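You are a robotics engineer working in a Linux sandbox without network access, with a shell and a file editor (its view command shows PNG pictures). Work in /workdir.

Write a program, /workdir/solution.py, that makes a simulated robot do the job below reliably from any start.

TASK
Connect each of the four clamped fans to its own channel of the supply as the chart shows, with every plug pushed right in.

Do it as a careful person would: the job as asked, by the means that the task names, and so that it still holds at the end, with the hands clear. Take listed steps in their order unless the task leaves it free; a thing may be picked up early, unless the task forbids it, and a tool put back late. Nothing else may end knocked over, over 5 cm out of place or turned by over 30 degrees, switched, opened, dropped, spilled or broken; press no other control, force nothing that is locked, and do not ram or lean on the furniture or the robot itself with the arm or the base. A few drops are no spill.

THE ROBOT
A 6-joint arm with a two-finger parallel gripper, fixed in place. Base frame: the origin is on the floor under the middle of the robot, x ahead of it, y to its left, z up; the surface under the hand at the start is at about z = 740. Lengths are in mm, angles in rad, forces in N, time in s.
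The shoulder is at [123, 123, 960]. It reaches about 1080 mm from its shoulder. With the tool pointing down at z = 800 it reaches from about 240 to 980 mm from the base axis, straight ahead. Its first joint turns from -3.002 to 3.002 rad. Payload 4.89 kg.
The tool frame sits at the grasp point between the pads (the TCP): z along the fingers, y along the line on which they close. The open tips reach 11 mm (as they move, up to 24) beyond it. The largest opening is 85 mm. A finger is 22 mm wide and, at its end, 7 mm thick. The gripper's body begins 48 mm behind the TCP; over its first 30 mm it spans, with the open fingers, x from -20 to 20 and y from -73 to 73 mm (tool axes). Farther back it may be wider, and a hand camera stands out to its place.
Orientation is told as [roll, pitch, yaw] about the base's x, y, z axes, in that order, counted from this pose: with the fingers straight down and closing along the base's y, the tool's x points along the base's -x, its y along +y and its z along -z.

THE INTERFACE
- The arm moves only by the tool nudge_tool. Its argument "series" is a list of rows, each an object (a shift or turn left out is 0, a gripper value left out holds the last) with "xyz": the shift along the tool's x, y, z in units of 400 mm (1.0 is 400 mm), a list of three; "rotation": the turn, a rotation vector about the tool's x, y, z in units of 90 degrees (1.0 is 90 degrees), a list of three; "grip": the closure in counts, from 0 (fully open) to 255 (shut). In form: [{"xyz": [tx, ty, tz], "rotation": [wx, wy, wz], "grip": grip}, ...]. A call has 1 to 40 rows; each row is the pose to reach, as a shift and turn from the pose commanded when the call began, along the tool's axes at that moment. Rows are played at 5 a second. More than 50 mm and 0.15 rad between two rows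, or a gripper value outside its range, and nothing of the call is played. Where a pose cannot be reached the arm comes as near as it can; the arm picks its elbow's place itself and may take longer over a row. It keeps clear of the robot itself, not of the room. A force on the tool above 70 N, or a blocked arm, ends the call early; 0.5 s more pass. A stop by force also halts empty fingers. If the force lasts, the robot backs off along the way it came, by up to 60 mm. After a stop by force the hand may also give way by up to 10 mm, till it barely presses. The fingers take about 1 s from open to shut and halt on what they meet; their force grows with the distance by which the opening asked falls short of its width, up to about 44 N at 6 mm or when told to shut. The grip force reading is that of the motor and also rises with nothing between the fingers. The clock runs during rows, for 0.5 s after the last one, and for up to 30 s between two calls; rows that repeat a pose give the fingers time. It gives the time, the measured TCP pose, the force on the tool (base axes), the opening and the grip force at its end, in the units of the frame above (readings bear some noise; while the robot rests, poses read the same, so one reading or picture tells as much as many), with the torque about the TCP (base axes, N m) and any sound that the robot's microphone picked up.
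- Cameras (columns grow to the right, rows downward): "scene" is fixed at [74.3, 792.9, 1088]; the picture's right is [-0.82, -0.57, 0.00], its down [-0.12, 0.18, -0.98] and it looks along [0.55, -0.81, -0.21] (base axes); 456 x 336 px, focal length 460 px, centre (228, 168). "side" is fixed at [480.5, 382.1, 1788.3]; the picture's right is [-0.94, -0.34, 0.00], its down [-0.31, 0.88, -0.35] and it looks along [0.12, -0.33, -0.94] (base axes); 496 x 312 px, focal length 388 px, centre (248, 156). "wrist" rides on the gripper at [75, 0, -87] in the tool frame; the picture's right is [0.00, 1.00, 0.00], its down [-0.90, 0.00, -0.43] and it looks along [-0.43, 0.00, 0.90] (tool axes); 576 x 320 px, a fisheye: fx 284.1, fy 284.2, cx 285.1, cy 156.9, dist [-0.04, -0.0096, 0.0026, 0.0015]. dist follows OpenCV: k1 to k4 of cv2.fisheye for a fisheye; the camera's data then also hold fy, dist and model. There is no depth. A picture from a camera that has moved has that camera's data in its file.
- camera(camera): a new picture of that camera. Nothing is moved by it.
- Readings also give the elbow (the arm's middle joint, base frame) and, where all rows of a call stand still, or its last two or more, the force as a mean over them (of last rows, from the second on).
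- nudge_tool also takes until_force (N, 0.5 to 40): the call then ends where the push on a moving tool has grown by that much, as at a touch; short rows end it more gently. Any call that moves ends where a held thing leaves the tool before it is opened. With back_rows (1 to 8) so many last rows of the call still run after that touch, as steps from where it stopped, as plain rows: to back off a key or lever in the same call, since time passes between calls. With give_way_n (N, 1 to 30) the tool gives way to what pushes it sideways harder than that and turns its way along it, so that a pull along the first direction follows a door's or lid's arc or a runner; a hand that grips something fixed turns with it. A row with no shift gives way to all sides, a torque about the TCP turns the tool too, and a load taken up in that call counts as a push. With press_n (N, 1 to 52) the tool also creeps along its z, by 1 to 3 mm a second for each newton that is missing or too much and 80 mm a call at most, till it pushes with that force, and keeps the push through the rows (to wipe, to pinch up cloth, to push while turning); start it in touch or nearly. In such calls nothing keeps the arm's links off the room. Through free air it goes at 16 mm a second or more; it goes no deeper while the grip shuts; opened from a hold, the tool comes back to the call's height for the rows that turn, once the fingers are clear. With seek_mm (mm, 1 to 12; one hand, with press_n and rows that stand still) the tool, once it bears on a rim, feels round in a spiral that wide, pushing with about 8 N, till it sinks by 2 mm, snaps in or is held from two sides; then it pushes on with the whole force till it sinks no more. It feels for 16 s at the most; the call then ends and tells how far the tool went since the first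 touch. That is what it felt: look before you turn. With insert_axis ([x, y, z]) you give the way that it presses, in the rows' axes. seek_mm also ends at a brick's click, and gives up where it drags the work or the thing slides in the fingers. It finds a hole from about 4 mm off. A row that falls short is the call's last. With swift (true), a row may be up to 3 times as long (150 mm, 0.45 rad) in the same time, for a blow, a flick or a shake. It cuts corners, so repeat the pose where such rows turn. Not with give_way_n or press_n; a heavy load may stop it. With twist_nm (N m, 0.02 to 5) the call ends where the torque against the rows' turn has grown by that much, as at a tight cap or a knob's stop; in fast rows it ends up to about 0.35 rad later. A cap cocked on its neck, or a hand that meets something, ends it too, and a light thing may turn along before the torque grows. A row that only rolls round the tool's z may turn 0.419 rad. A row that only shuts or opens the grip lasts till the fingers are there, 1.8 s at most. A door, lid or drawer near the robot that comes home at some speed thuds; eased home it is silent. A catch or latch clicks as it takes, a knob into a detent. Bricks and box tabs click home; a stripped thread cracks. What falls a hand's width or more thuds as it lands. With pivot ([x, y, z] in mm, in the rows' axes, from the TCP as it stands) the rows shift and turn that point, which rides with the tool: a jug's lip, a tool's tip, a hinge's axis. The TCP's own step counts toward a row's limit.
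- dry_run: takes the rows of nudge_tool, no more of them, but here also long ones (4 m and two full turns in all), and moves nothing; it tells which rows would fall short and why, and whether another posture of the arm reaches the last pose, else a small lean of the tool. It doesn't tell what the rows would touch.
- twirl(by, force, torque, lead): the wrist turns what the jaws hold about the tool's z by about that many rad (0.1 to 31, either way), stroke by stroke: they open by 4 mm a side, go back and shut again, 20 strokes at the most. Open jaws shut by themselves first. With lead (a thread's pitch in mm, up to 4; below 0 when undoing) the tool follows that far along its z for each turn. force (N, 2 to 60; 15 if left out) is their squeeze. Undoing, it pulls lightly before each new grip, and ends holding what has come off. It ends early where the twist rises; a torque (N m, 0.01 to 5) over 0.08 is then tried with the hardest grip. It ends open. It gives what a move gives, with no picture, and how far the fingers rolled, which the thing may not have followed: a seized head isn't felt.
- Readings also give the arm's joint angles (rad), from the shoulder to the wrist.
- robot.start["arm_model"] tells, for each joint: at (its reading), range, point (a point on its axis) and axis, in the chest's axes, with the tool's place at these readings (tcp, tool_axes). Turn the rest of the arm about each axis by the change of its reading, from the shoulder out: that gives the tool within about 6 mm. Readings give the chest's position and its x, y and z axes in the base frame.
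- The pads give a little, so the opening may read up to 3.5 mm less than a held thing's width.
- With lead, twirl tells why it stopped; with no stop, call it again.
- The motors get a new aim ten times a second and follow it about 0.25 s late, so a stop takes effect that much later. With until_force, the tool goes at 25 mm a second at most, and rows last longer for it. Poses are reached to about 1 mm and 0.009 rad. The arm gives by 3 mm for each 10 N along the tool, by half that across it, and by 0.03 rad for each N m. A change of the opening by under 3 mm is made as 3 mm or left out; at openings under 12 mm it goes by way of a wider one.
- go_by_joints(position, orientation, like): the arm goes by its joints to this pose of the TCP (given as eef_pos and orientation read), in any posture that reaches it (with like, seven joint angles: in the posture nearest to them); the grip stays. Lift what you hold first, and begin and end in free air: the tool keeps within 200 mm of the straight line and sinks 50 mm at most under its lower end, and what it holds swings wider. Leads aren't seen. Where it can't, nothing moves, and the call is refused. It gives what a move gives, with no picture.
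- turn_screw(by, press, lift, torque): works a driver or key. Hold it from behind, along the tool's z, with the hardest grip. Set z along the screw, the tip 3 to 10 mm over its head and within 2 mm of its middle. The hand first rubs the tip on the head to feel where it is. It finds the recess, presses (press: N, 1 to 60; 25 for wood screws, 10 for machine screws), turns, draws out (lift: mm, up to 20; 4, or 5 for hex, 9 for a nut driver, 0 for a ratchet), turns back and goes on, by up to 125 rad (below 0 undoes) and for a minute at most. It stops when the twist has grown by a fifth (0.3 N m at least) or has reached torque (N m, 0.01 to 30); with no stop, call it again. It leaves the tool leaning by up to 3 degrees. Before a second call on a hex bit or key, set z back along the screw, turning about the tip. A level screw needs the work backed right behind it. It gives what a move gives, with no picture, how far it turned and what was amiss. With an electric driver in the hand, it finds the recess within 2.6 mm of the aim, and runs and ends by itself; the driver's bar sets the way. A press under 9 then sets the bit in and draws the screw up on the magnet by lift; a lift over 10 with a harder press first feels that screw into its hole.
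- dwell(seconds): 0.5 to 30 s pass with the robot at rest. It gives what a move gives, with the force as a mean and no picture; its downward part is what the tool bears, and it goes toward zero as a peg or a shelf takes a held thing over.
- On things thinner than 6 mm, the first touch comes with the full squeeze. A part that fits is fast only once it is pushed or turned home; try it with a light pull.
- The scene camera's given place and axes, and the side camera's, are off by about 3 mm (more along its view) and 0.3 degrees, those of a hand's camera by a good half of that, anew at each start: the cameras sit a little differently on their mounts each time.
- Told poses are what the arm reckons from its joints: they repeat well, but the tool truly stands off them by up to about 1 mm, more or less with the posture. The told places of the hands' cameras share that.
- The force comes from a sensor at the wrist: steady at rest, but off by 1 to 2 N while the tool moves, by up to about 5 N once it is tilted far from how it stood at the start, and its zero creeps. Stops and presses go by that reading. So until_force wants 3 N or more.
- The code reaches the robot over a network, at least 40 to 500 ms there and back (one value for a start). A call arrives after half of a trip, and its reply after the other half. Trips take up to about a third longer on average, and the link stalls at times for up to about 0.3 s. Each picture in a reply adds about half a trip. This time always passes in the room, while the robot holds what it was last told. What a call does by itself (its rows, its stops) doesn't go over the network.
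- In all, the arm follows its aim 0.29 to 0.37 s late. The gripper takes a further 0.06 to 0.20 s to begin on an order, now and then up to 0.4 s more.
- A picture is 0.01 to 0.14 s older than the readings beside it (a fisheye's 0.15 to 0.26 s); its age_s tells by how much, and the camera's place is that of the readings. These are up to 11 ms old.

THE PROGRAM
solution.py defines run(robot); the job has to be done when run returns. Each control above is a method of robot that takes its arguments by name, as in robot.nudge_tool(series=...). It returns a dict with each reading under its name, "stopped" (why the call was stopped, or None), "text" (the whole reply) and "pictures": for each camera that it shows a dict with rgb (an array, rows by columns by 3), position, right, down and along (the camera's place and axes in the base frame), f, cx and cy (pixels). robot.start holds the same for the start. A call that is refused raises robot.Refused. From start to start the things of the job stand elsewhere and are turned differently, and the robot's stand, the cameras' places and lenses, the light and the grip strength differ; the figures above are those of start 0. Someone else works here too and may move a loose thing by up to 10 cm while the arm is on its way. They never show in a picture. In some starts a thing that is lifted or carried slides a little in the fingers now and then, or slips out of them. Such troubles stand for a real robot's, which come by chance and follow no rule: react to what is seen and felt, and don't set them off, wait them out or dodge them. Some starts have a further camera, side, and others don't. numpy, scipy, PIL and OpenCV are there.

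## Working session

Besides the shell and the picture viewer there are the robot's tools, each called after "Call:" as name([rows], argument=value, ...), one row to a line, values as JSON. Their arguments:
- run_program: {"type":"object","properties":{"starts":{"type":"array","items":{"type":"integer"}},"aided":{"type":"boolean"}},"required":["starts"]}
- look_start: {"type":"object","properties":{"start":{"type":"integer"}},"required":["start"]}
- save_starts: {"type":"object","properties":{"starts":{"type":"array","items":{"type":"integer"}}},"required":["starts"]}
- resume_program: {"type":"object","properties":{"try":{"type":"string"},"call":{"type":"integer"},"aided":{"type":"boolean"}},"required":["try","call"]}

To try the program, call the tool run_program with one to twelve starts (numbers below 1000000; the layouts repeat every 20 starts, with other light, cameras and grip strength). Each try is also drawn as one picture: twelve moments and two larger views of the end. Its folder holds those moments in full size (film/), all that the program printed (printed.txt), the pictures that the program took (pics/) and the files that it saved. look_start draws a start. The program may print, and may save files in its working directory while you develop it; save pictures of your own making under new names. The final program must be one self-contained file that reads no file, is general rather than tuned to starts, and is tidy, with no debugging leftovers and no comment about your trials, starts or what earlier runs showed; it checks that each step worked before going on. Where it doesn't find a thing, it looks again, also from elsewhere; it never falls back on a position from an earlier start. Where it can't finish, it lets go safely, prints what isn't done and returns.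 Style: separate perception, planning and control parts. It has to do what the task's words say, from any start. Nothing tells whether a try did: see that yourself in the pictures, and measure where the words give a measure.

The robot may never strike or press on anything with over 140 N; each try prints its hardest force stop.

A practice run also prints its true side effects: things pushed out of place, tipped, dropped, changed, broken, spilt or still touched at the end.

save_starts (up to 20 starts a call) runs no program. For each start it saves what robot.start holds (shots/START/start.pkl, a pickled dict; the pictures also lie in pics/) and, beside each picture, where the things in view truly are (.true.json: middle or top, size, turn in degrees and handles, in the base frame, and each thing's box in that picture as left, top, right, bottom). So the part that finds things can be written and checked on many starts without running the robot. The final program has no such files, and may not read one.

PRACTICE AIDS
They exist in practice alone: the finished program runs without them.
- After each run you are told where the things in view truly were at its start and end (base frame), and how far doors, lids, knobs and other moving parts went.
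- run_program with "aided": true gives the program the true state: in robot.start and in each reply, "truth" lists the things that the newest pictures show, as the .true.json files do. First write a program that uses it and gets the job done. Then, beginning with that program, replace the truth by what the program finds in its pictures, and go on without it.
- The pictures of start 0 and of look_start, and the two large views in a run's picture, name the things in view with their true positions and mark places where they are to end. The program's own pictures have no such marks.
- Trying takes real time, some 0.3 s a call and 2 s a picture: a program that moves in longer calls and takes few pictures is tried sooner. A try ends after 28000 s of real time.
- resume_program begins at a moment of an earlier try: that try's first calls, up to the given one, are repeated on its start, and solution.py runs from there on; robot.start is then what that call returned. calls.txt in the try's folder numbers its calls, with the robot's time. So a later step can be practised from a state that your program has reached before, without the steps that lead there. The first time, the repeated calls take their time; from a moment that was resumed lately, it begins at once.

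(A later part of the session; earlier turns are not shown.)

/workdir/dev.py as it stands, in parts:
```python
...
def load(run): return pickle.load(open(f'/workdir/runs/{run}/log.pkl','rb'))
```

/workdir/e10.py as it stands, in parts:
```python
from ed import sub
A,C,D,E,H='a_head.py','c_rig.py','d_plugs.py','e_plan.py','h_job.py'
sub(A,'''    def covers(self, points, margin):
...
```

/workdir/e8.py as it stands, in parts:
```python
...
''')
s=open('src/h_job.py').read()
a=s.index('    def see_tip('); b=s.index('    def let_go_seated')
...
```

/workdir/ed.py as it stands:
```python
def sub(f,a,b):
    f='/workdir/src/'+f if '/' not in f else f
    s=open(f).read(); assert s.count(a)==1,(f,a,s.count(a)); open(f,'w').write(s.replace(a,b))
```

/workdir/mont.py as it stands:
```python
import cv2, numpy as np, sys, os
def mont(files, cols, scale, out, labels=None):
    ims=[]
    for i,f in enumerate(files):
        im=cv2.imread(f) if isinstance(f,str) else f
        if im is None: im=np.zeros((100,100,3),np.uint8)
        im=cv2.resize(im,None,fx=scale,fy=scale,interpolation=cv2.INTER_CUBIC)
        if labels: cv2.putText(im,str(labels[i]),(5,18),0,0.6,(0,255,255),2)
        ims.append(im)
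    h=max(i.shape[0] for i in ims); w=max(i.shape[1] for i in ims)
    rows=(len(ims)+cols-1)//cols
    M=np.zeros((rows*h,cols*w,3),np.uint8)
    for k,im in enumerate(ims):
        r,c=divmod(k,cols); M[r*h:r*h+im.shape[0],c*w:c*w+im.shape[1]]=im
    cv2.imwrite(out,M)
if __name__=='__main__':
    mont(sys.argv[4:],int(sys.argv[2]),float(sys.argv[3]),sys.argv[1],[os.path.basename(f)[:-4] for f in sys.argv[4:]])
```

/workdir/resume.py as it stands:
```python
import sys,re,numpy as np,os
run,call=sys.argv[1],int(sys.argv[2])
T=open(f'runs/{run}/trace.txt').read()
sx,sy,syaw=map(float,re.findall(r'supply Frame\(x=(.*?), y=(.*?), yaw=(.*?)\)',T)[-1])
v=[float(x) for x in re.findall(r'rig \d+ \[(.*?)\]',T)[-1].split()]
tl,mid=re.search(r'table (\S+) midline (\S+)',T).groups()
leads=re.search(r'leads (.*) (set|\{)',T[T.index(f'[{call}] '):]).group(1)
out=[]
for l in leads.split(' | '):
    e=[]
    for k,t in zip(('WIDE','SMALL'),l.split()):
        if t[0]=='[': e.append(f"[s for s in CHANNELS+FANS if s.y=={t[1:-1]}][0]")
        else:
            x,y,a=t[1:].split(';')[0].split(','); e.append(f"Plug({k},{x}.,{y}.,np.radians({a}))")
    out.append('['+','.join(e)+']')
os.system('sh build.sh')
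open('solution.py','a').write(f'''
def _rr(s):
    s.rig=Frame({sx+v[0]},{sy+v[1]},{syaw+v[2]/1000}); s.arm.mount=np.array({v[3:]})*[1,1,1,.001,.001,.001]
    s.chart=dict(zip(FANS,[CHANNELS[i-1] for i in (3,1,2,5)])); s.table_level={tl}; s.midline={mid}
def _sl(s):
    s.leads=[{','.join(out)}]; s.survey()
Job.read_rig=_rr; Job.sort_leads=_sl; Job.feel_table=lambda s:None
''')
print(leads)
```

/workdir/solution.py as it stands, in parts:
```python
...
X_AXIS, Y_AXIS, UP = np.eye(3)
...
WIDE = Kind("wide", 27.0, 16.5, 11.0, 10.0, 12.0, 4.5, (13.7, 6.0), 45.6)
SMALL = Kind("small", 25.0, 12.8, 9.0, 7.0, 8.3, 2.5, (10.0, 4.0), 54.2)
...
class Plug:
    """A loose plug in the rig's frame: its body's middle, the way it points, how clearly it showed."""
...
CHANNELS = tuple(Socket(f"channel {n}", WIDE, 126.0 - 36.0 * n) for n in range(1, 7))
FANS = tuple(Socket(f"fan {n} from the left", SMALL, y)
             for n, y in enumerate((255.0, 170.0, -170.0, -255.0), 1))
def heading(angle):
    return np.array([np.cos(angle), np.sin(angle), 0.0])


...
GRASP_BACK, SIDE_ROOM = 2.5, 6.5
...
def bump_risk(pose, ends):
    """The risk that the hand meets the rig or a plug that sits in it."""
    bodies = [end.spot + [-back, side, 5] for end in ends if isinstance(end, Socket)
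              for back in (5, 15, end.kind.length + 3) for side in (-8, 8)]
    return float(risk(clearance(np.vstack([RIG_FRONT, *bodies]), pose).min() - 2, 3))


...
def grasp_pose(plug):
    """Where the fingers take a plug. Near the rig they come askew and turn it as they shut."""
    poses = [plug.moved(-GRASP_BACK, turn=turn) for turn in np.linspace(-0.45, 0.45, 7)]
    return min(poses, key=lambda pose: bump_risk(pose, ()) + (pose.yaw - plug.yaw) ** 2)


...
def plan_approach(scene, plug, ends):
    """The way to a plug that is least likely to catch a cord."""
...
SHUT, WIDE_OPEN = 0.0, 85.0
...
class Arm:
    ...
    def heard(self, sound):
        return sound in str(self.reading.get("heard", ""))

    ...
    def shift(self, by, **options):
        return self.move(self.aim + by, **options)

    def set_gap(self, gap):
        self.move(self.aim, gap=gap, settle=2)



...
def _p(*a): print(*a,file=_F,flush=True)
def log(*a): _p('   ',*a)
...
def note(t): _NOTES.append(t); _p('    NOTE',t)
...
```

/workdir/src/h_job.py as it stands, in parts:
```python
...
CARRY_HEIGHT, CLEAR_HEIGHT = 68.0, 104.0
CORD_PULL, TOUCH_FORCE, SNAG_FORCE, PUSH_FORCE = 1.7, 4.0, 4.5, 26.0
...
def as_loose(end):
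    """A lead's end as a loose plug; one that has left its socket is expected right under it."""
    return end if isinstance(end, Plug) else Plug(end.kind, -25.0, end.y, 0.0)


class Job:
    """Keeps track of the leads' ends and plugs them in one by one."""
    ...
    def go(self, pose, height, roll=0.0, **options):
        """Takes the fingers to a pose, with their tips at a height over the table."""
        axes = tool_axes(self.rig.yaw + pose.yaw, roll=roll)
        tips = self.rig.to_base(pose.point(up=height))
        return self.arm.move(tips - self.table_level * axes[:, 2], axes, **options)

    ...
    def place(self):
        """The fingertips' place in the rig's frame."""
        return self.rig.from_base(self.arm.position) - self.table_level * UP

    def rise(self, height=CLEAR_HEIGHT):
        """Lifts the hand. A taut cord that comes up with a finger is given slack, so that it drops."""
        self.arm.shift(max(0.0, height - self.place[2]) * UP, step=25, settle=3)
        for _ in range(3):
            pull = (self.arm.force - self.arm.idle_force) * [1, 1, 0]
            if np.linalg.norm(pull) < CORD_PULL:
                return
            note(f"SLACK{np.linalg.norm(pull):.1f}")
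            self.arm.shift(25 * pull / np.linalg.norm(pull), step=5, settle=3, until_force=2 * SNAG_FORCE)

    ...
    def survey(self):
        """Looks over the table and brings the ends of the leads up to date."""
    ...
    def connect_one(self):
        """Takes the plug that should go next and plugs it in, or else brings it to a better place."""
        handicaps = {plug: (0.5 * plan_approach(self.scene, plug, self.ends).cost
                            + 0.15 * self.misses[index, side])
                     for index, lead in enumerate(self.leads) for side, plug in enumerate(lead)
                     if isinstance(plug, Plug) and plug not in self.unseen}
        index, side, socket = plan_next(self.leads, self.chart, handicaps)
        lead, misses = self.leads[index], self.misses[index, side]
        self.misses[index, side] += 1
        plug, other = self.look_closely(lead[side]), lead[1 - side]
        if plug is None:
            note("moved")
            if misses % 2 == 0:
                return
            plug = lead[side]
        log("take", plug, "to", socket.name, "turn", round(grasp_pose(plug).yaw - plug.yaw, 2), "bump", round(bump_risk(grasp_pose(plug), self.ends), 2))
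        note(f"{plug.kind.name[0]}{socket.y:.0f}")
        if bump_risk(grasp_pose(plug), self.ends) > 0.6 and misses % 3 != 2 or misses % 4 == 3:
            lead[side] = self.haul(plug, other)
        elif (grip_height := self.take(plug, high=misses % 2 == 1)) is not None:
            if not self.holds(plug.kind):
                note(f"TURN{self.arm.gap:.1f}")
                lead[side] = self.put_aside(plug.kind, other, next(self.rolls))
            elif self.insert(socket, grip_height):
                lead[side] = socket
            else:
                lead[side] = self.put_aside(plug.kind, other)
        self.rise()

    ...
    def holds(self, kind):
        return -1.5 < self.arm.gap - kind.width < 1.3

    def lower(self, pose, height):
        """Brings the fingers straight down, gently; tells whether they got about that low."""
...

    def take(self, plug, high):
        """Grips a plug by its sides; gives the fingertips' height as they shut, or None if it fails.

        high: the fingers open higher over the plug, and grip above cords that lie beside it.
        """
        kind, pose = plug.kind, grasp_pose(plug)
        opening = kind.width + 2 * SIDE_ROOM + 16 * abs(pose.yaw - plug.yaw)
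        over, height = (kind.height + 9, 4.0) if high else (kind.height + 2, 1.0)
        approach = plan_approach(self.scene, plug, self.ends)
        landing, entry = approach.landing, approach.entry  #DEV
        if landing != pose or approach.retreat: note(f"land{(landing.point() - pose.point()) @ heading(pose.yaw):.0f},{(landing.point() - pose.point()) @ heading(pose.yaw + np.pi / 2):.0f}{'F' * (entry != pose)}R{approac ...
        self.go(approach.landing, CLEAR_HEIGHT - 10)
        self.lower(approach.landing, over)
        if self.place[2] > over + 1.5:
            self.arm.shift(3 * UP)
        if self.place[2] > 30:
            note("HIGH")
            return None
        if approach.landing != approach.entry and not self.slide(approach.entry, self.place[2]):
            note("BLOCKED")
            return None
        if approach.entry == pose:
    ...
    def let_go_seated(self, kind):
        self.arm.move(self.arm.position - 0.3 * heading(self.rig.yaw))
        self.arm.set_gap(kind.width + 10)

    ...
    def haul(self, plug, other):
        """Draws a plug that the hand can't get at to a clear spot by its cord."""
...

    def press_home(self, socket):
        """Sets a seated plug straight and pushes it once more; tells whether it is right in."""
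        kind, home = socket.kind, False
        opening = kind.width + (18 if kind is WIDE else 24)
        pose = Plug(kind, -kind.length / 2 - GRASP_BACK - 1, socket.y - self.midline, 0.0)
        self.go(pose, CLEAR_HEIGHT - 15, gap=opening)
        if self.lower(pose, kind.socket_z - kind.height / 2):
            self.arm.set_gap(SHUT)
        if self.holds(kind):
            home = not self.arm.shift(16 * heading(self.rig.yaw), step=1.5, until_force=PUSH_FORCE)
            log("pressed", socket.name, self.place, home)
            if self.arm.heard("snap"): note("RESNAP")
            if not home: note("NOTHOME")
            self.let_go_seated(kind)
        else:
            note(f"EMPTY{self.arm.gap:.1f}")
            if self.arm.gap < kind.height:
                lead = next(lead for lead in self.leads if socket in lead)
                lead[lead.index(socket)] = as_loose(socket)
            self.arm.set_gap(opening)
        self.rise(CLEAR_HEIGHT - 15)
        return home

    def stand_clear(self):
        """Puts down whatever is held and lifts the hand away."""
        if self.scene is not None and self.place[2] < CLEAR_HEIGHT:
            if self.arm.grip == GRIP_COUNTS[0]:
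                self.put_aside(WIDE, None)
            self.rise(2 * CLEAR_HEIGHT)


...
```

View /workdir/v/a.png

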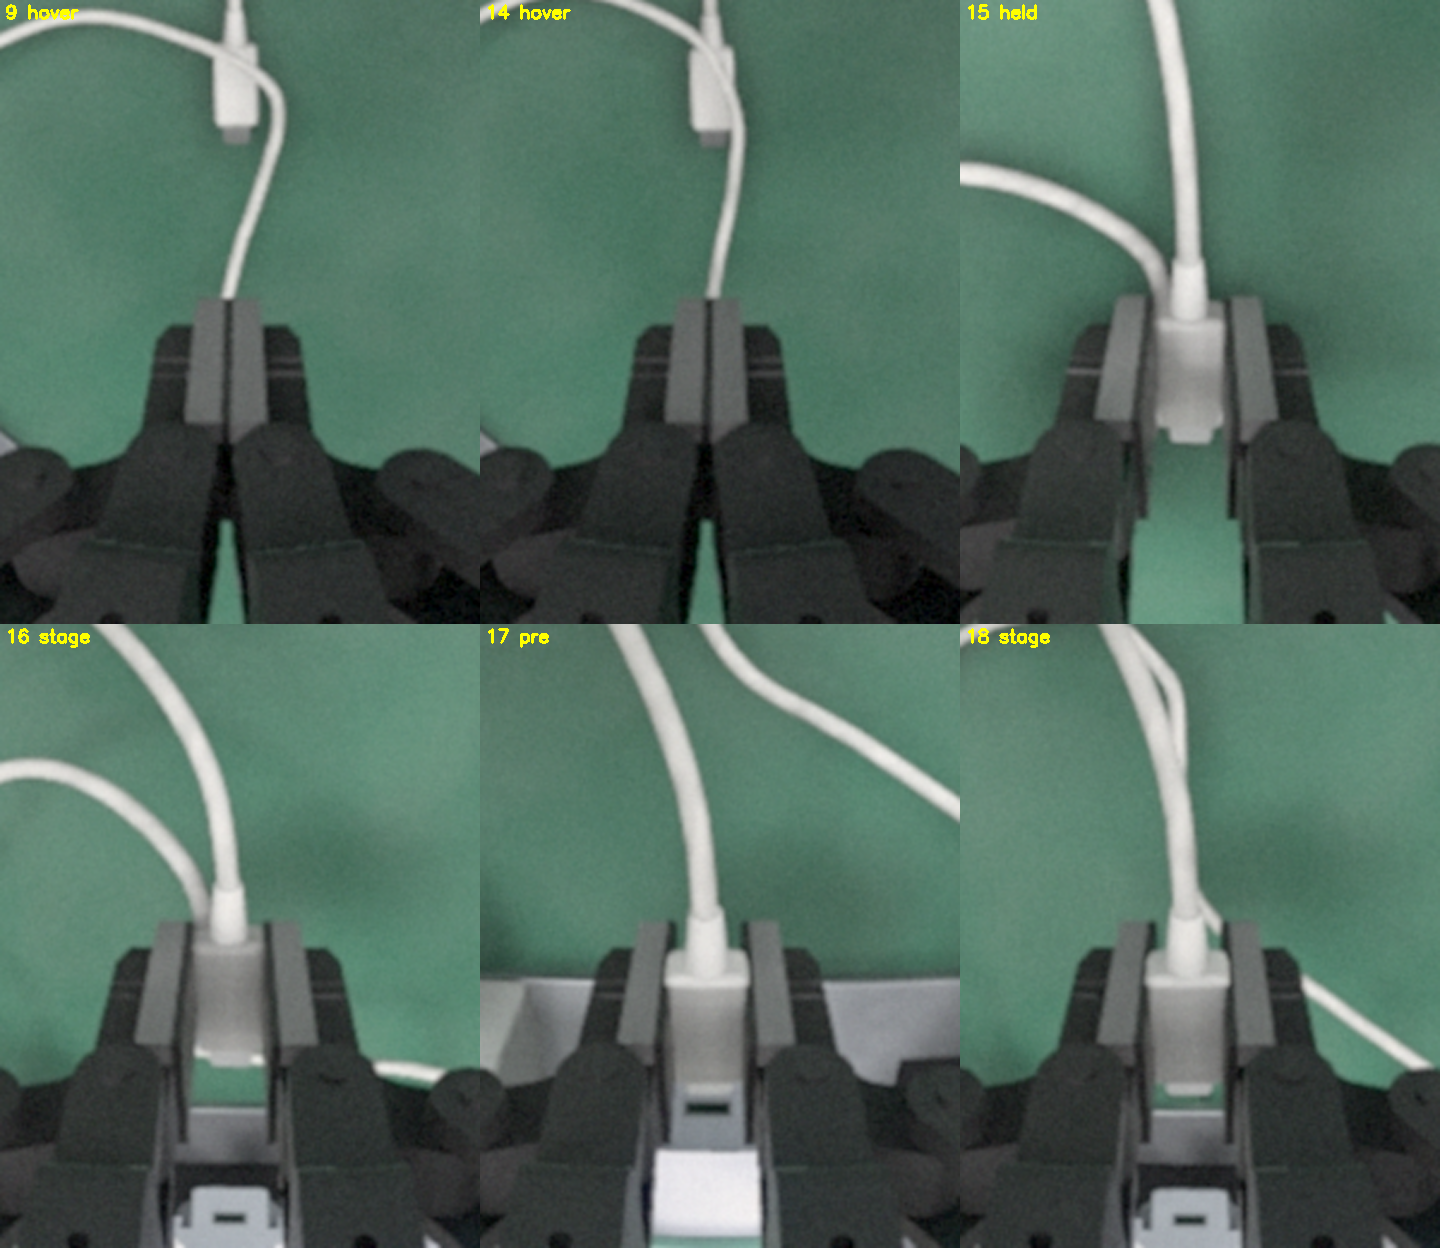

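```bash
cd /workdir && python - <<'E'
import glob,re
rows=[]
for f in sorted(glob.glob('runs/0[1-4]*/trace.txt')):
    n=re.findall(r'NOTE (\S+)',open(f).read())
    groups=[];
    for t in n:
        if re.match(r'^[ws]-?\d+$',t): groups.append([t])
        elif groups: groups[-1].append(t)
    for g in groups:
        c=[x for x in g if x.startswith('land') and ':' in x]
        if c: rows.append((float(c[0].split(':')[1]),f[5:17],' '.join(g)))
        if 'HAUL' in g and '038_start212' not in f: print('H',f[5:17],' '.join(g))
for r in sorted(rows):
    if r[0]>0.12 or ' ok' not in r[2]: print(*r)
print(len(rows))
E
```

```text
H 014_start113 w90 HAUL
H 014_start113 w54 HAUL
H 020_start132 w18 HAUL
H 020_start132 w18 HAUL
H 020_start132 w18 HAUL
H 024_start140 s-255 HAUL
H 026_start145 s255 HAUL
H 030_start163 w18 HAUL
H 030_start163 w18 HAUL
H 035_start170 s-170 HAUL
H 036_start163 w18 HAUL
H 043_start212 s170 HAUL SLACK4.2
H 044_start212 s170 HAUL
0.04 020_start132 w18 land0,8R0:0.04 MISS-4.8 MISS1.3 MISS0.2 MISS-0.7 MISS0.8 MISS-1.5
0.04 030_start163 w-54 land-0,-8R0:0.04 DROP0.2 LOST
0.04 043_start212 s170 land-0,8R0:0.04 MISS12.3 f5.4 p0 ASKEW
0.06 020_start132 w18 land-0,8R0:0.06 ONTOP
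0.08 028_start160 w18 land-12,-8R0:0.08 DROP0.4 LOST
0.09 020_start132 w18 land12,8R0:0.09 ONTOP
0.1 032_start164 w54 land-0,16R0:0.10 ONTOP
0.13 014_start113 w18 land-24,8:0.13 MISS-1.4 ok9.0
0.14 021_start126 w18 land-0,8R0:0.14 ok8.7
0.15 012_start105 w-54 land40,-0F:0.15 ok8.6
0.15 019_start107 w90 land40,0FR0:0.15 ok8.5
0.15 019_start124 s255 land36,-0FR0:0.15 ok6.6
0.15 020_start132 w18 land40,0FR0:0.15 MISS3.4 MISS3.3 MISS3.3 MISS-1.7 MISS5.0 MISS0.0
0.15 021_start138 s255 land36,-0FR0:0.15 ok6.0
0.15 023_start125 w-54 land40,-0FR0:0.15 ok9.4
0.15 026_start145 w-54 land40,-0FR0:0.15 TILT8,0.0 MISS4.5 f5.1 p8 MISS2.1 f-0.1 p8 MISS2.3 f0.2 p8 MISS2.8
0.15 038_start212 s170 land36,0FR0:0.15 ok7.5
0.16 027_start152 s170 land-0,16R0:0.16 TILT5,-2.0 ok5.3
0.19 010_start6/t w18 land40,8F:0.19 ok8.8
0.19 033_start166 w18 land40,8FR0:0.19 ok9.4
0.2 020_start132 w-54 land0,0R8:0.20 ok10.1
0.2 027_start152 w-54 land0,0R2:0.20 TILT-0,3.5 MISS2.2 f2.3 p1 ok8.9
0.2 036_start163 w18 land0,0R32:0.20 GAP20.0
0.2 038_start212 w-54 land0,0R9:0.20 ok9.7
0.21 038_start212 w18 land36,0R0:0.21 HIGH moved moved
0.22 014_start112 s170 land36,8F:0.22 ok7.2
0.23 043_start212 s170 land36,-16FR0:0.23 ONTOP SLACK3.0
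0.24 013_start110 w-54 land-0,24:0.24 ok8.5
0.24 014_start113 w54 land28,-0F:0.24 GAP0.0
0.24 020_start132 w18 land-0,8R10:0.24 ONTOP
0.24 020_start132 w18 land0,8R13:0.24 ONTOP
0.24 038_start212 s170 land36,-16FR0:0.24 ONTOP
0.26 035_start170 s-170 land-12,0R5:0.26 ROLL1.15
0.26 036_start163 w18 land-12,-0R32:0.26 ok8.1
0.27 022_start123 w90 land-12,8R28:0.27 ok9.4
0.28 030_start163 w18 land-0,16R24:0.28 BLOCKED
0.3 030_start163 w18 land-12,16R32:0.30 GAP20.0
0.3 030_start163 w18 land-12,16R34:0.30 BLOCKED
0.31 031_start167 w18 land-12,8R31:0.31 ok9.0
0.31 038_start212 w90 land-12,8R44:0.31 ok10.2
0.32 021_start126 w-54 land-24,-0R30:0.32 ok10.6
0.32 032_start164 w90 land-0,-24R37:0.32 ok7.7
0.33 035_start170 s-170 land-12,24R32:0.33 ROLL-1.15
0.33 038_start213 w18 land-24,8R44:0.33 ok8.2
0.36 020_start135 w90 land0,-32R36:0.36 ok9.2
0.38 019_start107 s-170 land-24,24R46:0.38 ok7.8
0.39 037_start207 w18 land-12,8R30:0.39 ok8.7
0.41 014_start113 s170 land12,8:0.41 MISS1.2 ok7.1 moved
0.44 021_start126 w90 land-36,32R51:0.44 ok10.1
0.48 038_start212 w18 land-0,-8R30:0.48 ok10.3
0.52 036_start163 w18 land-24,-0R0:0.52 ONTOP
0.52 040_start217 w-54 land-0,24R0:0.52 ok9.2
0.54 019_start124 w90 land-48,48R56:0.54 ok10.2
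0.62 038_start212 s170 land0,32R36:0.62 LOST moved
0.66 020_start132 w18 land-36,24R55:0.66 MISS7.8 MISS5.8 MISS1.6 MISS6.1 MISS1.2 MISS-0.0
0.68 043_start212 s170 land0,32R36:0.68 GAP2.9
83
```

```bash
cd /workdir && python - <<'E'
from ed import sub
s=open('src/h_job.py').read()
a=s.index('    def press_home(self, socket):'); b=s.index('    def stand_clear(self):')
s=s[:a]+'''    def grip_seated(self, socket):
        """Shuts the fingers where a seated plug should be; tells whether they could get there.

        If they land on a plug that sits askew, they open wider and stay above its neighbours.
        """
        kind = socket.kind
        pose = Plug(kind, -kind.length / 2 - GRASP_BACK - 1, socket.y - self.midline, 0.0)
        opening = kind.width + (12 if kind is WIDE else 24)
        for wider, depth in ((0, kind.height / 2), (9, 0.5)):
            self.rise(CLEAR_HEIGHT - 15)
            self.go(pose, CLEAR_HEIGHT - 15, gap=opening + wider)
            self.lower(pose, kind.socket_z - depth)
            if self.place[2] < kind.socket_z + 1.5:
                self.arm.set_gap(SHUT)
                return True
            note("WIDER")
        return False

    def press_home(self, socket):
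        """Sets a seated plug straight and pushes it once more; tells whether it is right in."""
        if not self.grip_seated(socket):
            return False
        kind, home = socket.kind, False
        if self.holds(kind):
            home = not self.arm.shift(16 * heading(self.rig.yaw), step=1.5, until_force=PUSH_FORCE)
            log("pressed", socket.name, self.place, home)
            if self.arm.heard("snap"): note("RESNAP")
        elif self.arm.gap < kind.height:
            lead = next(lead for lead in self.leads if socket in lead)
            lead[lead.index(socket)] = as_loose(socket)
        if not home: note(f"NOTHOME{self.arm.gap:.1f}")
        self.let_go_seated(kind)
        return home

'''+s[b:]
open('src/h_job.py','w').write(s)
sub('h_job.py','''        if bump_risk(grasp_pose(plug), self.ends) > 0.6 and misses % 3 != 2 or misses % 4 == 3:
            lead[side] = self.haul(plug, other)
        elif (grip_height := self.take(plug, high=misses % 2 == 1)) is not None:
''','''        approach = plan_approach(self.scene, plug, self.ends)
        cramped, cluttered = bump_risk(grasp_pose(plug), self.ends) > 0.6, approach.cost > 0.2
        if cramped and misses % 3 != 2 or misses % 4 == (1 if cluttered else 3):
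            lead[side] = self.haul(plug, other)
        elif (grip_height := self.take(plug, approach, high=misses % 2 == 1)) is not None:
''')
sub('h_job.py','def take(self, plug, high):','def take(self, plug, approach, high):')
sub('h_job.py','''        approach = plan_approach(self.scene, plug, self.ends)
        landing, entry = approach.landing''','''        landing, entry = approach.landing''')
sub('h_job.py','''        self.arm.shift(max(0.0, height - self.place[2]) * UP, step=25, settle=3)
        for _ in range(3):
''','''        if self.place[2] > height - 3:
            return
        self.arm.shift((height - self.place[2]) * UP, step=25, settle=3)
        for _ in range(3):
''')
E
python resume.py 038_start212 212 && cat >> solution.py <<'E'
def _sl2(s):
    t=s.arm.reading['t']; _p('t',t)
    if t>520:   # state after the second pop
        s.leads=[[CHANNELS[2],FANS[0]],[CHANNELS[1],FANS[2]],[CHANNELS[0],Plug(SMALL,-170.,163.,np.radians(54))],[CHANNELS[4],FANS[3]]]
        s.survey()
        s.press_home(CHANNELS[2]); s.rise(); s.survey()
    else:
        _sl(s)
Job.sort_leads=_sl2
E
grep -n "p[0-9-]* *$\|NOTE\|pitch" runs/037_start209/trace.txt | sed -n 1,40p | cut -c1-120
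```

```text
[18] [255] | [54] [-170] | [90] (-175,158,48;0.90) | [-54] [-255]
37:    NOTE s170
55:    NOTE ok6.2
72:    NOTE w90
90:    NOTE ok8.4
107:    NOTE w18
125:    NOTE MISS3.9
132:    NOTE f-0.1
135:    tip [-24.37   1.3   17.68] pitch 6.173227200973341
136:    NOTE p6
143:    NOTE MISS6.3
150:    NOTE f-0.1
153:    tip [-24.44   1.3   18.03] pitch 7.205934773233094
154:    NOTE p7
161:    NOTE MISS7.3
168:    NOTE f0.3
171:    tip [-24.13   1.3   18.23] pitch 6.297068732983661
172:    NOTE p6
179:    NOTE MISS5.4
201:    NOTE s255
219:    NOTE ok7.1
236:    NOTE w18
255:    NOTE ok8.0
272:    NOTE w54
290:    NOTE ok9.4
307:    NOTE w-54
325:    NOTE ok9.1
342:    NOTE s-170
360:    NOTE ok7.2
377:    NOTE s-255
395:    NOTE ok7.3
```

Call:
resume_program(try="038_start212", call=212)

```text
start 212: the program ran to its end; ended at 674 s after 148 calls; force stops 0; side effects: none; picture: runs/046_start212/film.png
truly, at the start (base frame, mm): charging lead middle [526.0, 17.0, 744.0]; wide plug middle [648.0, 32.0, 746.0], turned -61.0 degrees; small plug middle [612.0, 109.0, 744.0], turned -63.0 degrees; charging lead middle [617.0, 15.0, 745.0]; wide plug middle [742.0, 13.0, 745.0], turned -73.0 degrees; small plug middle [714.0, 92.0, 744.0], turned -71.0 degrees; charging lead middle [609.0, -62.0, 745.0]; wide plug middle [731.0, -88.0, 745.0], turned -120.0 degrees; small plug middle [686.0, -158.0, 744.0], turned -123.0 degrees; charging lead middle [506.0, -232.0, 742.0]; wide plug middle [592.0, -141.0, 745.0], turned -63.0 degrees; small plug middle [630.0, -216.0, 744.0], turned -63.0 degrees
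truly, at the end (base frame, mm): charging lead middle [674.0, 44.0, 765.0]; wide plug middle [775.0, 40.0, 786.0], turned -90.0 degrees; small plug middle [775.0, 120.0, 794.0], turned -90.0 degrees; charging lead middle [679.0, 94.0, 763.0]; wide plug middle [775.0, -32.0, 786.0], turned -90.0 degrees; small plug middle [775.0, 204.0, 793.0], turned -88.0 degrees; charging lead middle [675.0, -99.0, 763.0]; wide plug middle [775.0, 4.0, 786.0], turned -90.0 degrees; small plug middle [775.0, -220.0, 794.0], turned -90.0 degrees; charging lead middle [669.0, -205.0, 765.0]; wide plug middle [775.0, -104.0, 786.0], turned -90.0 degrees; small plug middle [775.0, -305.0, 794.0], turned -90.0 degrees; channel chart middle [1071.0, -50.0, 873.0], turned -90.0 degrees
All four fans are connected as the chart shows.
real 287 cpu 16
s170 land24,-16FR0:0.25 ONTOP SLACK3.1 s170 HAUL s170 ok8.6
```

Call:
resume_program(try="038_start212", call=284)

```text
start 212: the program ran to its end; ended at 939 s after 221 calls; force stops 0; side effects: none; picture: runs/047_start212/film.png
truly, at the start (base frame, mm): charging lead middle [526.0, 17.0, 744.0]; wide plug middle [648.0, 32.0, 746.0], turned -61.0 degrees; small plug middle [612.0, 109.0, 744.0], turned -63.0 degrees; charging lead middle [617.0, 15.0, 745.0]; wide plug middle [742.0, 13.0, 745.0], turned -73.0 degrees; small plug middle [714.0, 92.0, 744.0], turned -71.0 degrees; charging lead middle [609.0, -62.0, 745.0]; wide plug middle [731.0, -88.0, 745.0], turned -120.0 degrees; small plug middle [686.0, -158.0, 744.0], turned -123.0 degrees; charging lead middle [506.0, -232.0, 742.0]; wide plug middle [592.0, -141.0, 745.0], turned -63.0 degrees; small plug middle [630.0, -216.0, 744.0],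 turned -63.0 degrees
truly, at the end (base frame, mm): charging lead middle [673.0, 51.0, 766.0]; wide plug middle [775.0, 40.0, 786.0], turned -90.0 degrees; small plug middle [775.0, 120.0, 794.0], turned -90.0 degrees; charging lead middle [712.0, 89.0, 768.0]; wide plug middle [775.0, -32.0, 786.0], turned -90.0 degrees; small plug middle [775.0, 205.0, 794.0], turned -90.0 degrees; charging lead middle [674.0, -99.0, 764.0]; wide plug middle [775.0, 4.0, 786.0], turned -90.0 degrees; small plug middle [775.0, -220.0, 794.0], turned -90.0 degrees; charging lead middle [669.0, -205.0, 765.0]; wide plug middle [775.0, -104.0, 786.0], turned -90.0 degrees; small plug middle [775.0, -305.0, 794.0], turned -90.0 degrees; channel chart middle [1071.0, -50.0, 873.0], turned -90.0 degrees
All four fans are connected as the chart shows.
real 472 cpu 22
s255 ok7.5 s170 MISS8.2 f-1.4 p0 MISS-0.0 f0.2 p0 ok6.6NOSNAP s170 HAUL s170 ok7.9
```

```bash
cd /workdir && grep -n -A66 "NOTE s170" runs/047_start212/trace.txt | head -78 | cut -c1-170; sed -n 1,32p runs/047_start212/trace.txt | cut -c1-160 | tail -22
```

```text
70:    NOTE s170
71-[54] t=625.0 [618.0, 122.7, 857.3] [0.0, -0.002, 1.014] F[2.1, 0.4, -0.4] gap 0.0  
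72-[55] t=629.2 [617.7, 123.6, 782.1] [0.0, -0.002, 1.014] F[2.0, 1.0, -0.9] gap 0.0  
73-[56] t=631.0 [618.3, 122.7, 774.7] [0.0, -0.002, 1.014] F[2.4, -0.2, 1.9] gap 0.0  
74-[57] t=632.7 [618.1, 122.8, 774.3] [0.0, -0.002, 1.014] F[2.0, 0.4, -0.6] gap 25.9  
75-[58] t=634.9 [617.4, 122.3, 764.2] [0.0, -0.002, 1.014] F[1.6, 1.0, -0.5] gap 25.9  
76-[59] t=641.0 [617.9, 122.6, 763.9] [-0.002, -0.002, 1.014] F[2.2, 1.6, 0.1] gap 12.8  
77-[60] pic 17 held
78-    tip [-22.25   0.3   19.4 ] height 0.6999999999999318
79-[61] t=644.9 [617.5, 122.7, 831.2] [-0.002, -0.002, 1.014] F[1.2, 0.2, -1.1] gap 12.8  
80-[62] t=648.4 [680.8, 119.7, 830.5] [0.002, -0.002, 0.0] F[0.7, 0.7, -1.0] gap 13.1  
81-[63] pic 18 stage
82-    tip [-22.25   0.3   20.49]
83-[64] t=650.7 [751.9, 120.1, 815.6] [0.002, -0.002, 0.002] F[1.9, -0.1, -1.0] gap 13.1  
84-[65] pic 19 pre
85-[66] t=651.7 [752.0, 120.1, 815.7] [0.002, -0.002, 0.002] F[1.8, 4.9, -0.2] gap 14.0  stopped in row 1: the held thing left the tool; the commanded pose is 
86-    aim None err [-14.84   0.45   0.75]
87-[67] t=659.0 [775.6, 119.8, 812.8] [0.001, 0.024, 0.0] F[-0.7, 0.0, -1.0] gap 12.8  stopped in row 33: the force on the tool changed by as much as was ask
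88-    NOTE MISS8.2
89-[68] t=660.8 [757.9, 120.0, 812.6] [0.001, 0.024, 0.0] F[1.9, 0.2, -0.7] gap 13.1  
90-[69] t=664.9 [681.7, 119.8, 833.2] [0.001, 0.024, 0.0] F[2.2, -0.1, -1.5] gap 12.8  
91-[70] pic 20 stage
92-    tip [-22.25   0.3   20.49]
93-[71] t=667.5 [755.2, 123.8, 813.3] [0.001, 0.024, 0.0] F[1.0, 0.0, -1.1] gap 12.8  
94-[72] t=671.0 [766.0, 123.6, 814.0] [0.001, 0.024, 0.0] F[1.2, 0.0, -1.0] gap 12.8  stopped in row 15: the force on the tool changed by as much as was ask
95-    NOTE f-1.4
96-[73] t=672.8 [751.0, 123.4, 814.1] [0.001, 0.024, 0.0] F[1.3, 0.5, -1.7] gap 12.8  
97-    tip [-23.63   0.3   20.49] pitch 0.0
98-    NOTE p0
99-[74] t=673.9 [751.0, 123.4, 814.0] [0.001, 0.024, 0.0] F[1.0, 0.7, -1.6] gap 12.8  
100-[75] t=675.3 [750.5, 120.1, 816.2] [0.001, 0.024, 0.0] F[1.8, 0.6, -1.5] gap 12.8  
101-[76] pic 21 pre
102-[77] t=677.0 [760.8, 119.7, 815.8] [0.001, 0.024, 0.0] F[1.4, 0.2, -2.2] gap 12.8  
103-    aim None err [-5.2  -0.01  0.25]
104-[78] t=680.5 [766.1, 119.5, 815.3] [0.003, 0.031, 0.0] F[-0.8, 0.7, -1.0] gap 12.8  stopped in row 15: the force on the tool changed by as much as was ask
105-    NOTE MISS-0.0
106-[79] t=682.3 [748.7, 119.8, 815.4] [0.004, 0.03, 0.0] F[1.1, -0.2, -0.4] gap 12.8  
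107-[80] t=686.1 [680.8, 119.8, 830.0] [0.0, -0.005, 0.0] F[1.6, 0.1, -1.0] gap 12.8  
108-[81] pic 22 stage
109-    tip [-23.63   0.3   20.49]
110-[82] t=688.4 [753.5, 124.5, 815.2] [0.0, -0.005, 0.0] F[0.7, 0.4, -1.0] gap 12.8  
111-[83] t=692.1 [765.6, 123.8, 814.5] [0.0, -0.005, 0.0] F[0.7, 0.1, -1.6] gap 12.8  stopped in row 15: the force on the tool changed by as much as was ask
112-    NOTE f0.2
113-[84] t=693.9 [751.0, 123.5, 814.5] [0.0, -0.005, 0.0] F[1.3, -0.2, -0.3] gap 12.8  
114-    tip [-23.43   0.3   20.49] pitch 0.0
115-    NOTE p0
116-[85] t=695.0 [750.9, 123.5, 814.5] [0.0, -0.005, 0.0] F[1.3, 0.1, -0.2] gap 12.8  
117-[86] t=696.4 [750.4, 119.8, 817.0] [0.0, -0.005, 0.0] F[1.5, -0.3, -0.9] gap 12.8  
118-[87] pic 23 pre
119-[88] t=698.1 [760.8, 119.3, 816.8] [0.0, -0.005, 0.0] F[0.4, -0.1, -0.9] gap 12.8  
120-    aim None err [-4.8  -0.43  0.33]
121-[89] t=703.0 [772.3, 119.9, 817.9] [-0.006, 0.001, 0.0] F[-3.4, -0.3, 1.8] gap 12.8  stopped in row 21: the force on the tool changed by as much as was ask
122-    NOTE ok6.6NOSNAP
123-[90] t=704.1 [772.2, 120.0, 817.9] [-0.004, -0.005, 0.0] F[-1.3, -0.5, 0.5] gap 12.8  
124-[91] t=705.6 [773.1, 120.6, 818.0] [-0.004, -0.005, 0.0] F[0.6, 0.0, -0.5] gap 22.3  
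125-[92] t=707.4 [772.6, 120.2, 867.8] [-0.004, -0.005, 0.0] F[1.6, -0.2, -1.1] gap 22.9  
126-[93] t=710.2 [742.6, -219.8, 1040.1] [0.0, 0.239, 0.002] F[0.9, -0.1, -0.6] gap 85.1  
127-[94] pic 24 survey
128-[95] t=712.3 [533.6, -219.8, 1080.8] [-0.003, 0.046, 0.002] F[1.7, 0.0, -1.9] gap 85.1  
129-[96] pic 25 survey
130-[97] t=715.0 [534.1, 120.1, 1083.3] [-0.001, 0.044, 0.002] F[1.4, -0.3, -0.9] gap 85.1  
131-[98] pic 26 survey
132-[99] t=717.4 [744.4, 120.1, 1040.8] [0.002, 0.244, 0.002] F[1.5, -0.5, -1.3] gap 85.1  
133-[100] pic 27 survey
134-    holds fan 2 from the left 0.5
135-    leads [18] [255] | [54] [-170] | [90] (-30,169,18;0.86) | [-54] [-255] set()
136-    plan [(0.9, 2, 1, 170.0)]
--
140:    NOTE s170
141-    NOTE HAUL
142-    pinch [1.49, 1.34, 1.62, 1.65, 1.68, 1.71, 1.49, 0.27, 0.3, 0.33, 0.36, 0.39, 0.42]
143-[103] t=724.0 [665.2, 81.1, 856.1] [0.0, -0.007, 0.383] F[1.8, -0.1, -0.9] gap 18.0  
144-[104] t=728.3 [666.8, 80.6, 771.7] [0.0, -0.005, 0.382] F[1.6, 0.3, -0.4] gap 18.0  
145-[105] t=730.2 [665.5, 80.4, 763.4] [0.0, -0.005, 0.382] F[0.9, 0.2, -1.3] gap 18.0  
146-[106] t=732.0 [665.5, 80.4, 763.5] [0.0, -0.005, 0.382] F[1.1, 0.3, -1.2] gap 2.9  
147-[107] pic 29 pinch
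148-    pinched 2.9
149-[108] t=735.9 [619.8, 81.0, 771.2] [0.0, -0.005, 0.382] F[1.7, -0.2, -0.4] gap 2.9  
    holds fan 1 from the left 0.0
    leads [18] (-50,204,24;1.12) | [54] [-170] | [90] (-170,174,60;1.08) | [-54] [-255] set()
[9] t=541.6 [771.5, -32.3, 852.2] [0.002, 0.0, -0.002] F[0.9, -0.3, -0.8] gap 28.1  
[10] t=544.3 [772.1, -32.4, 811.9] [0.002, -0.002, -0.002] F[1.1, 0.8, 0.6] gap 28.1  
[11] t=546.3 [772.4, -32.0, 803.7] [0.002, -0.002, -0.002] F[1.3, -0.6, 1.3] gap 28.1  
[12] t=548.1 [772.3, -32.2, 803.6] [0.002, -0.002, -0.004] F[0.8, -0.9, -0.4] gap 17.3  
[13] t=550.5 [775.2, -32.0, 803.6] [0.002, -0.004, 0.0] F[1.0, 0.5, -0.4] gap 17.3  stopped in row 9: the force on the tool changed by as much as was aske
    pressed channel 3 [-13.87  17.97  40.4 ] True
[14] t=551.6 [775.2, -32.0, 803.6] [0.002, -0.002, 0.0] F[1.4, 0.5, 0.4] gap 17.3  
[15] t=553.4 [775.2, -32.0, 802.5] [0.002, -0.002, 0.0] F[1.4, 0.4, -0.5] gap 25.9  
[16] t=555.3 [775.5, -32.0, 867.4] [0.002, -0.002, 0.0] F[1.8, 0.5, -1.2] gap 25.9  
[17] t=557.5 [744.3, -219.7, 1040.6] [-0.002, 0.25, 0.0] F[1.2, -1.0, -1.1] gap 85.1  
[18] pic 4 survey
[19] t=559.5 [534.1, -220.0, 1082.7] [0.002, 0.052, 0.0] F[1.3, 0.7, -1.0] gap 85.1  
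[20] pic 5 survey
[21] t=562.3 [533.9, 120.8, 1083.4] [0.0, 0.054, 0.0] F[1.4, -0.6, -0.9] gap 85.1  
[22] pic 6 survey
[23] t=564.4 [744.0, 119.4, 1039.7] [-0.001, 0.25, 0.002] F[0.7, 0.0, -1.2] gap 85.1  
[24] pic 7 survey
    leads [18] (-50,202,18;1.12) | [54] [-170] | [90] (-170,175,60;1.10) | [-54] [-255] set()
    plan [(0.38, 0, 1, 255.0), (2.1, 2, 1, 170.0)]
[25] t=570.4 [762.2, 160.2, 867.2] [0.002, 0.003, 0.314] F[1.5, 0.2, -0.7] gap 0.0  
```

```bash
cd /workdir && python - <<'E'
import pickle,cv2,numpy as np,glob
from mont import *
L=pickle.load(open('runs/047_start212/log.pkl','rb'))
idx=[16,17,18,19,20,21,23,28]
mont([np.clip(255*(L[i]['pic']['rgb'][40:320,195:375,::-1]/255.)**0.7,0,255).astype(np.uint8) for i in idx],4,2.1,'v/a.png',[f"{i} {L[i]['name']}" for i in idx])
E
```

```text
(no output)
```

View /workdir/v/a.png

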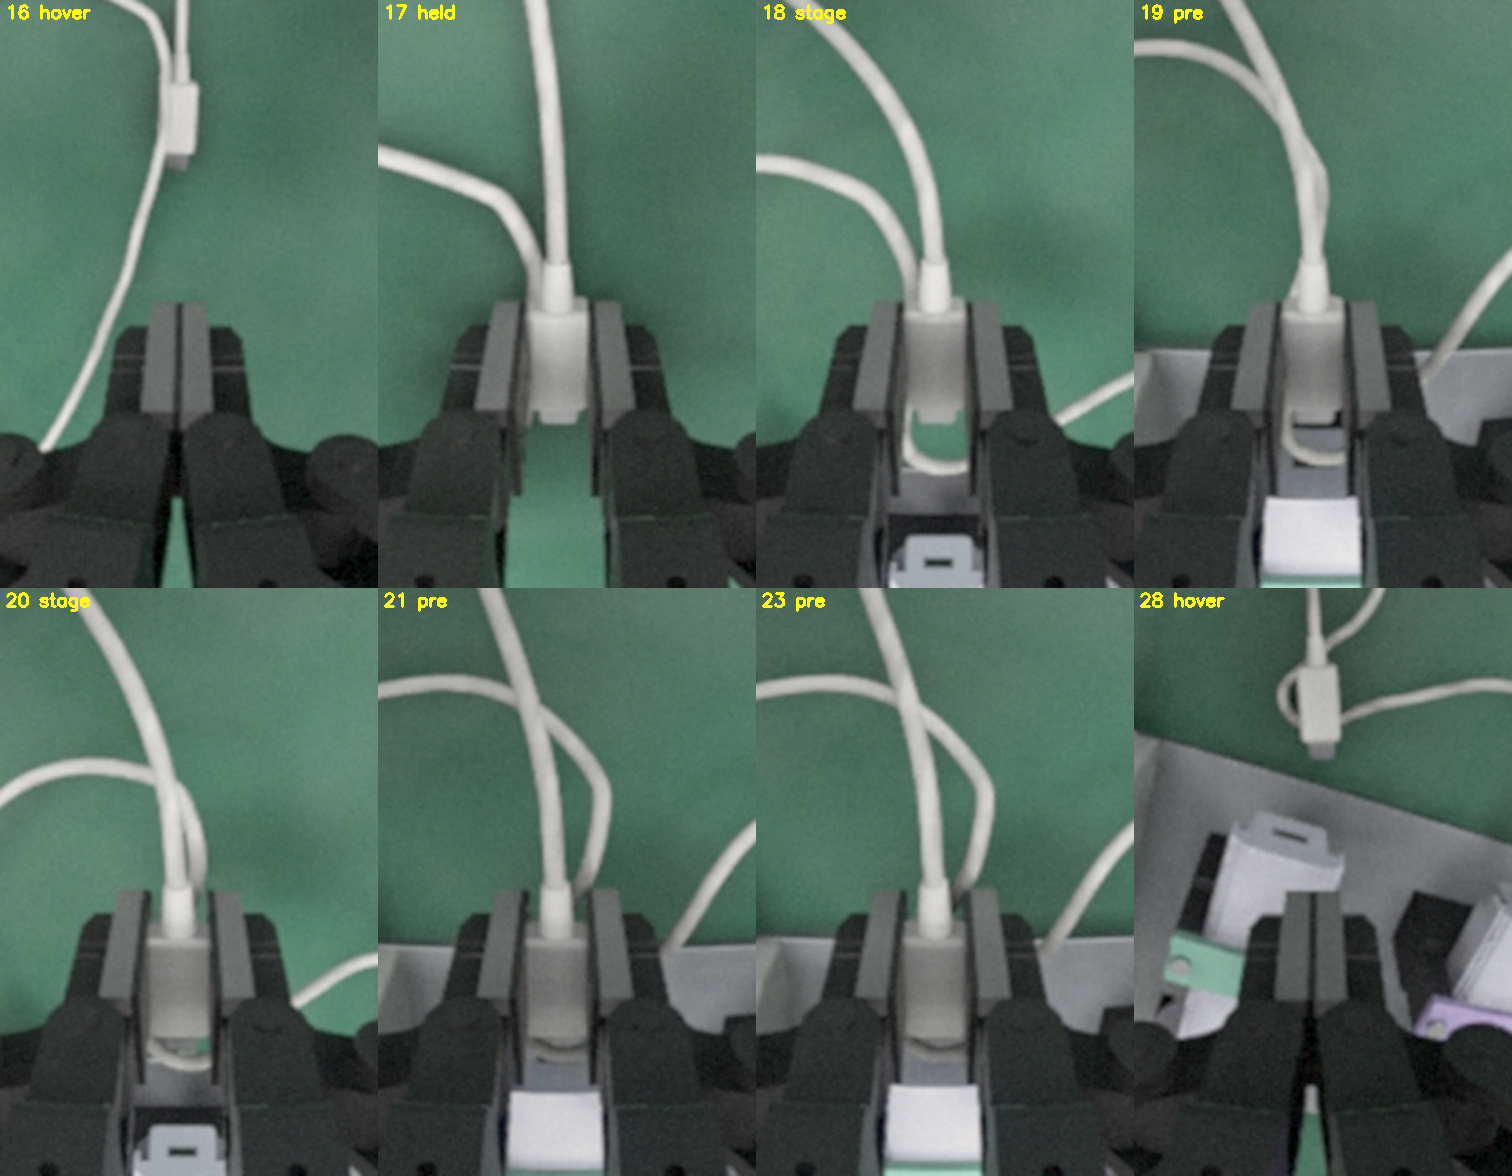

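```bash
cd /workdir && cat dev.py; cat hov.py; cat src/b_view.py
```

```text
import pickle,time,glob,sys
log=print
def tag(t): pass
note=print
for f in sorted(glob.glob('/workdir/src/*.py')): exec(compile(open(f).read(),f,'exec'))
from mont import mont
np.set_printoptions(legacy="1.25",precision=2,suppress=True,linewidth=200)
def load(run): return pickle.load(open(f'/workdir/runs/{run}/log.pkl','rb'))
import pickle,sys,cv2,re
from mont import *
run=sys.argv[1]; key=sys.argv[2]
L=pickle.load(open(run+'/log.pkl','rb')); T=open(run+'/trace.txt').read()
ims=[];names=[]
for m in re.finditer(r'pic (\d+) (hover|pinch)\n((?:(?!.*survey).*\n)*)',T):
    notes=re.findall(r'NOTE (.*)',m.group(3))
    if key in notes or key=='all':
        i=int(m.group(1)); ims.append(L[i]['pic']['rgb'][0:240,130:450,::-1].copy()); names.append(f"{i} "+' '.join(notes))
mont(ims,4,1.45,'v/a.png',names)

# --------------------------------------------------------------------------------------
# Perception: the hand camera
# --------------------------------------------------------------------------------------

FINGER_ROW = 180
SOLID, LIGHT, DARK, SEEN = range(4)


class View:
    """A fisheye picture together with the place it was taken from."""

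    def __init__(self, picture, mount=np.zeros(6)):
        """mount: the camera's shift and turn off its told pose, in its own axes."""
        self.rgb = np.asarray(picture["rgb"], np.float32)
        self.grey = self.rgb.mean(axis=2)
        u, _, vt = np.linalg.svd([picture["right"], picture["down"], picture["along"]])
        self.told = np.array(picture["position"], float), u @ vt
        self.remount(mount)
        self.focal = np.array([picture["f"], picture.get("fy", picture["f"])], float)
        self.centre = np.array([picture["cx"], picture["cy"]], float)
        self.bend = np.append(np.asarray(picture["dist"], float)[::-1], 1.0)

    def remount(self, mount):
        origin, axes = self.told
        self.origin = origin + mount[:3] @ axes
        self.axes = Rotation.from_rotvec(mount[3:]).as_matrix() @ axes

    def project(self, points):
        local = (np.asarray(points, float) - self.origin) @ self.axes.T
        radius = np.hypot(local[..., 0], local[..., 1]) + 1e-9
        angle = np.arctan2(radius, local[..., 2])
        scale = angle * np.polyval(self.bend, angle ** 2) / radius
        return local[..., :2] * scale[..., None] * self.focal + self.centre

    def rays(self, pixels):
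        offset = (np.asarray(pixels, float) - self.centre) / self.focal
        bent = np.linalg.norm(offset, axis=-1, keepdims=True) + 1e-9
        angle = bent
        for _ in range(8):
            angle = bent / np.polyval(self.bend, angle ** 2)
        return np.concatenate([offset * np.sin(angle) / bent, np.cos(angle)], axis=-1) @ self.axes

    def on_plane(self, pixels, point, normal):
        """Where the pixels' rays meet the plane through the point."""
        rays = self.rays(pixels)
        return self.origin + rays * (((point - self.origin) @ normal) / (rays @ normal))[..., None]

    def sample(self, image, points):
        """The values of an image of this view at a two-dimensional array of points."""
        pixels = self.project(points).astype(np.float32)
        return cv2.remap(image, pixels[..., 0], pixels[..., 1], cv2.INTER_LINEAR)

    def layers(self):
        """For each pixel of a view of the table, from 0 to 1: SOLID, LIGHT, DARK and SEEN."""
        red, green = self.rgb[..., 0], self.rgb[..., 1]
        tint = (green - red) / (green + red + 10)
        middle = np.s_[50:FINGER_ROW, 150:-150]
        table = tint[middle] >= np.percentile(tint[middle], 30)
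        gain = red / np.median(red[middle][table])
        solid = np.clip(2.0 * (0.8 - tint / np.median(tint[middle][table])), 0, 1)
        light = np.clip((gain - 1.4) / 1.4, 0, 1)
        dark = solid * np.clip((2.0 - gain) / 0.6, 0, 1)
        rows, columns = np.indices(red.shape)
        seen = (rows < FINGER_ROW) & (np.hypot(columns - self.centre[0], rows - self.centre[1]) < 270)
        return np.dstack([solid, light, dark, seen]).astype(np.float32)
```

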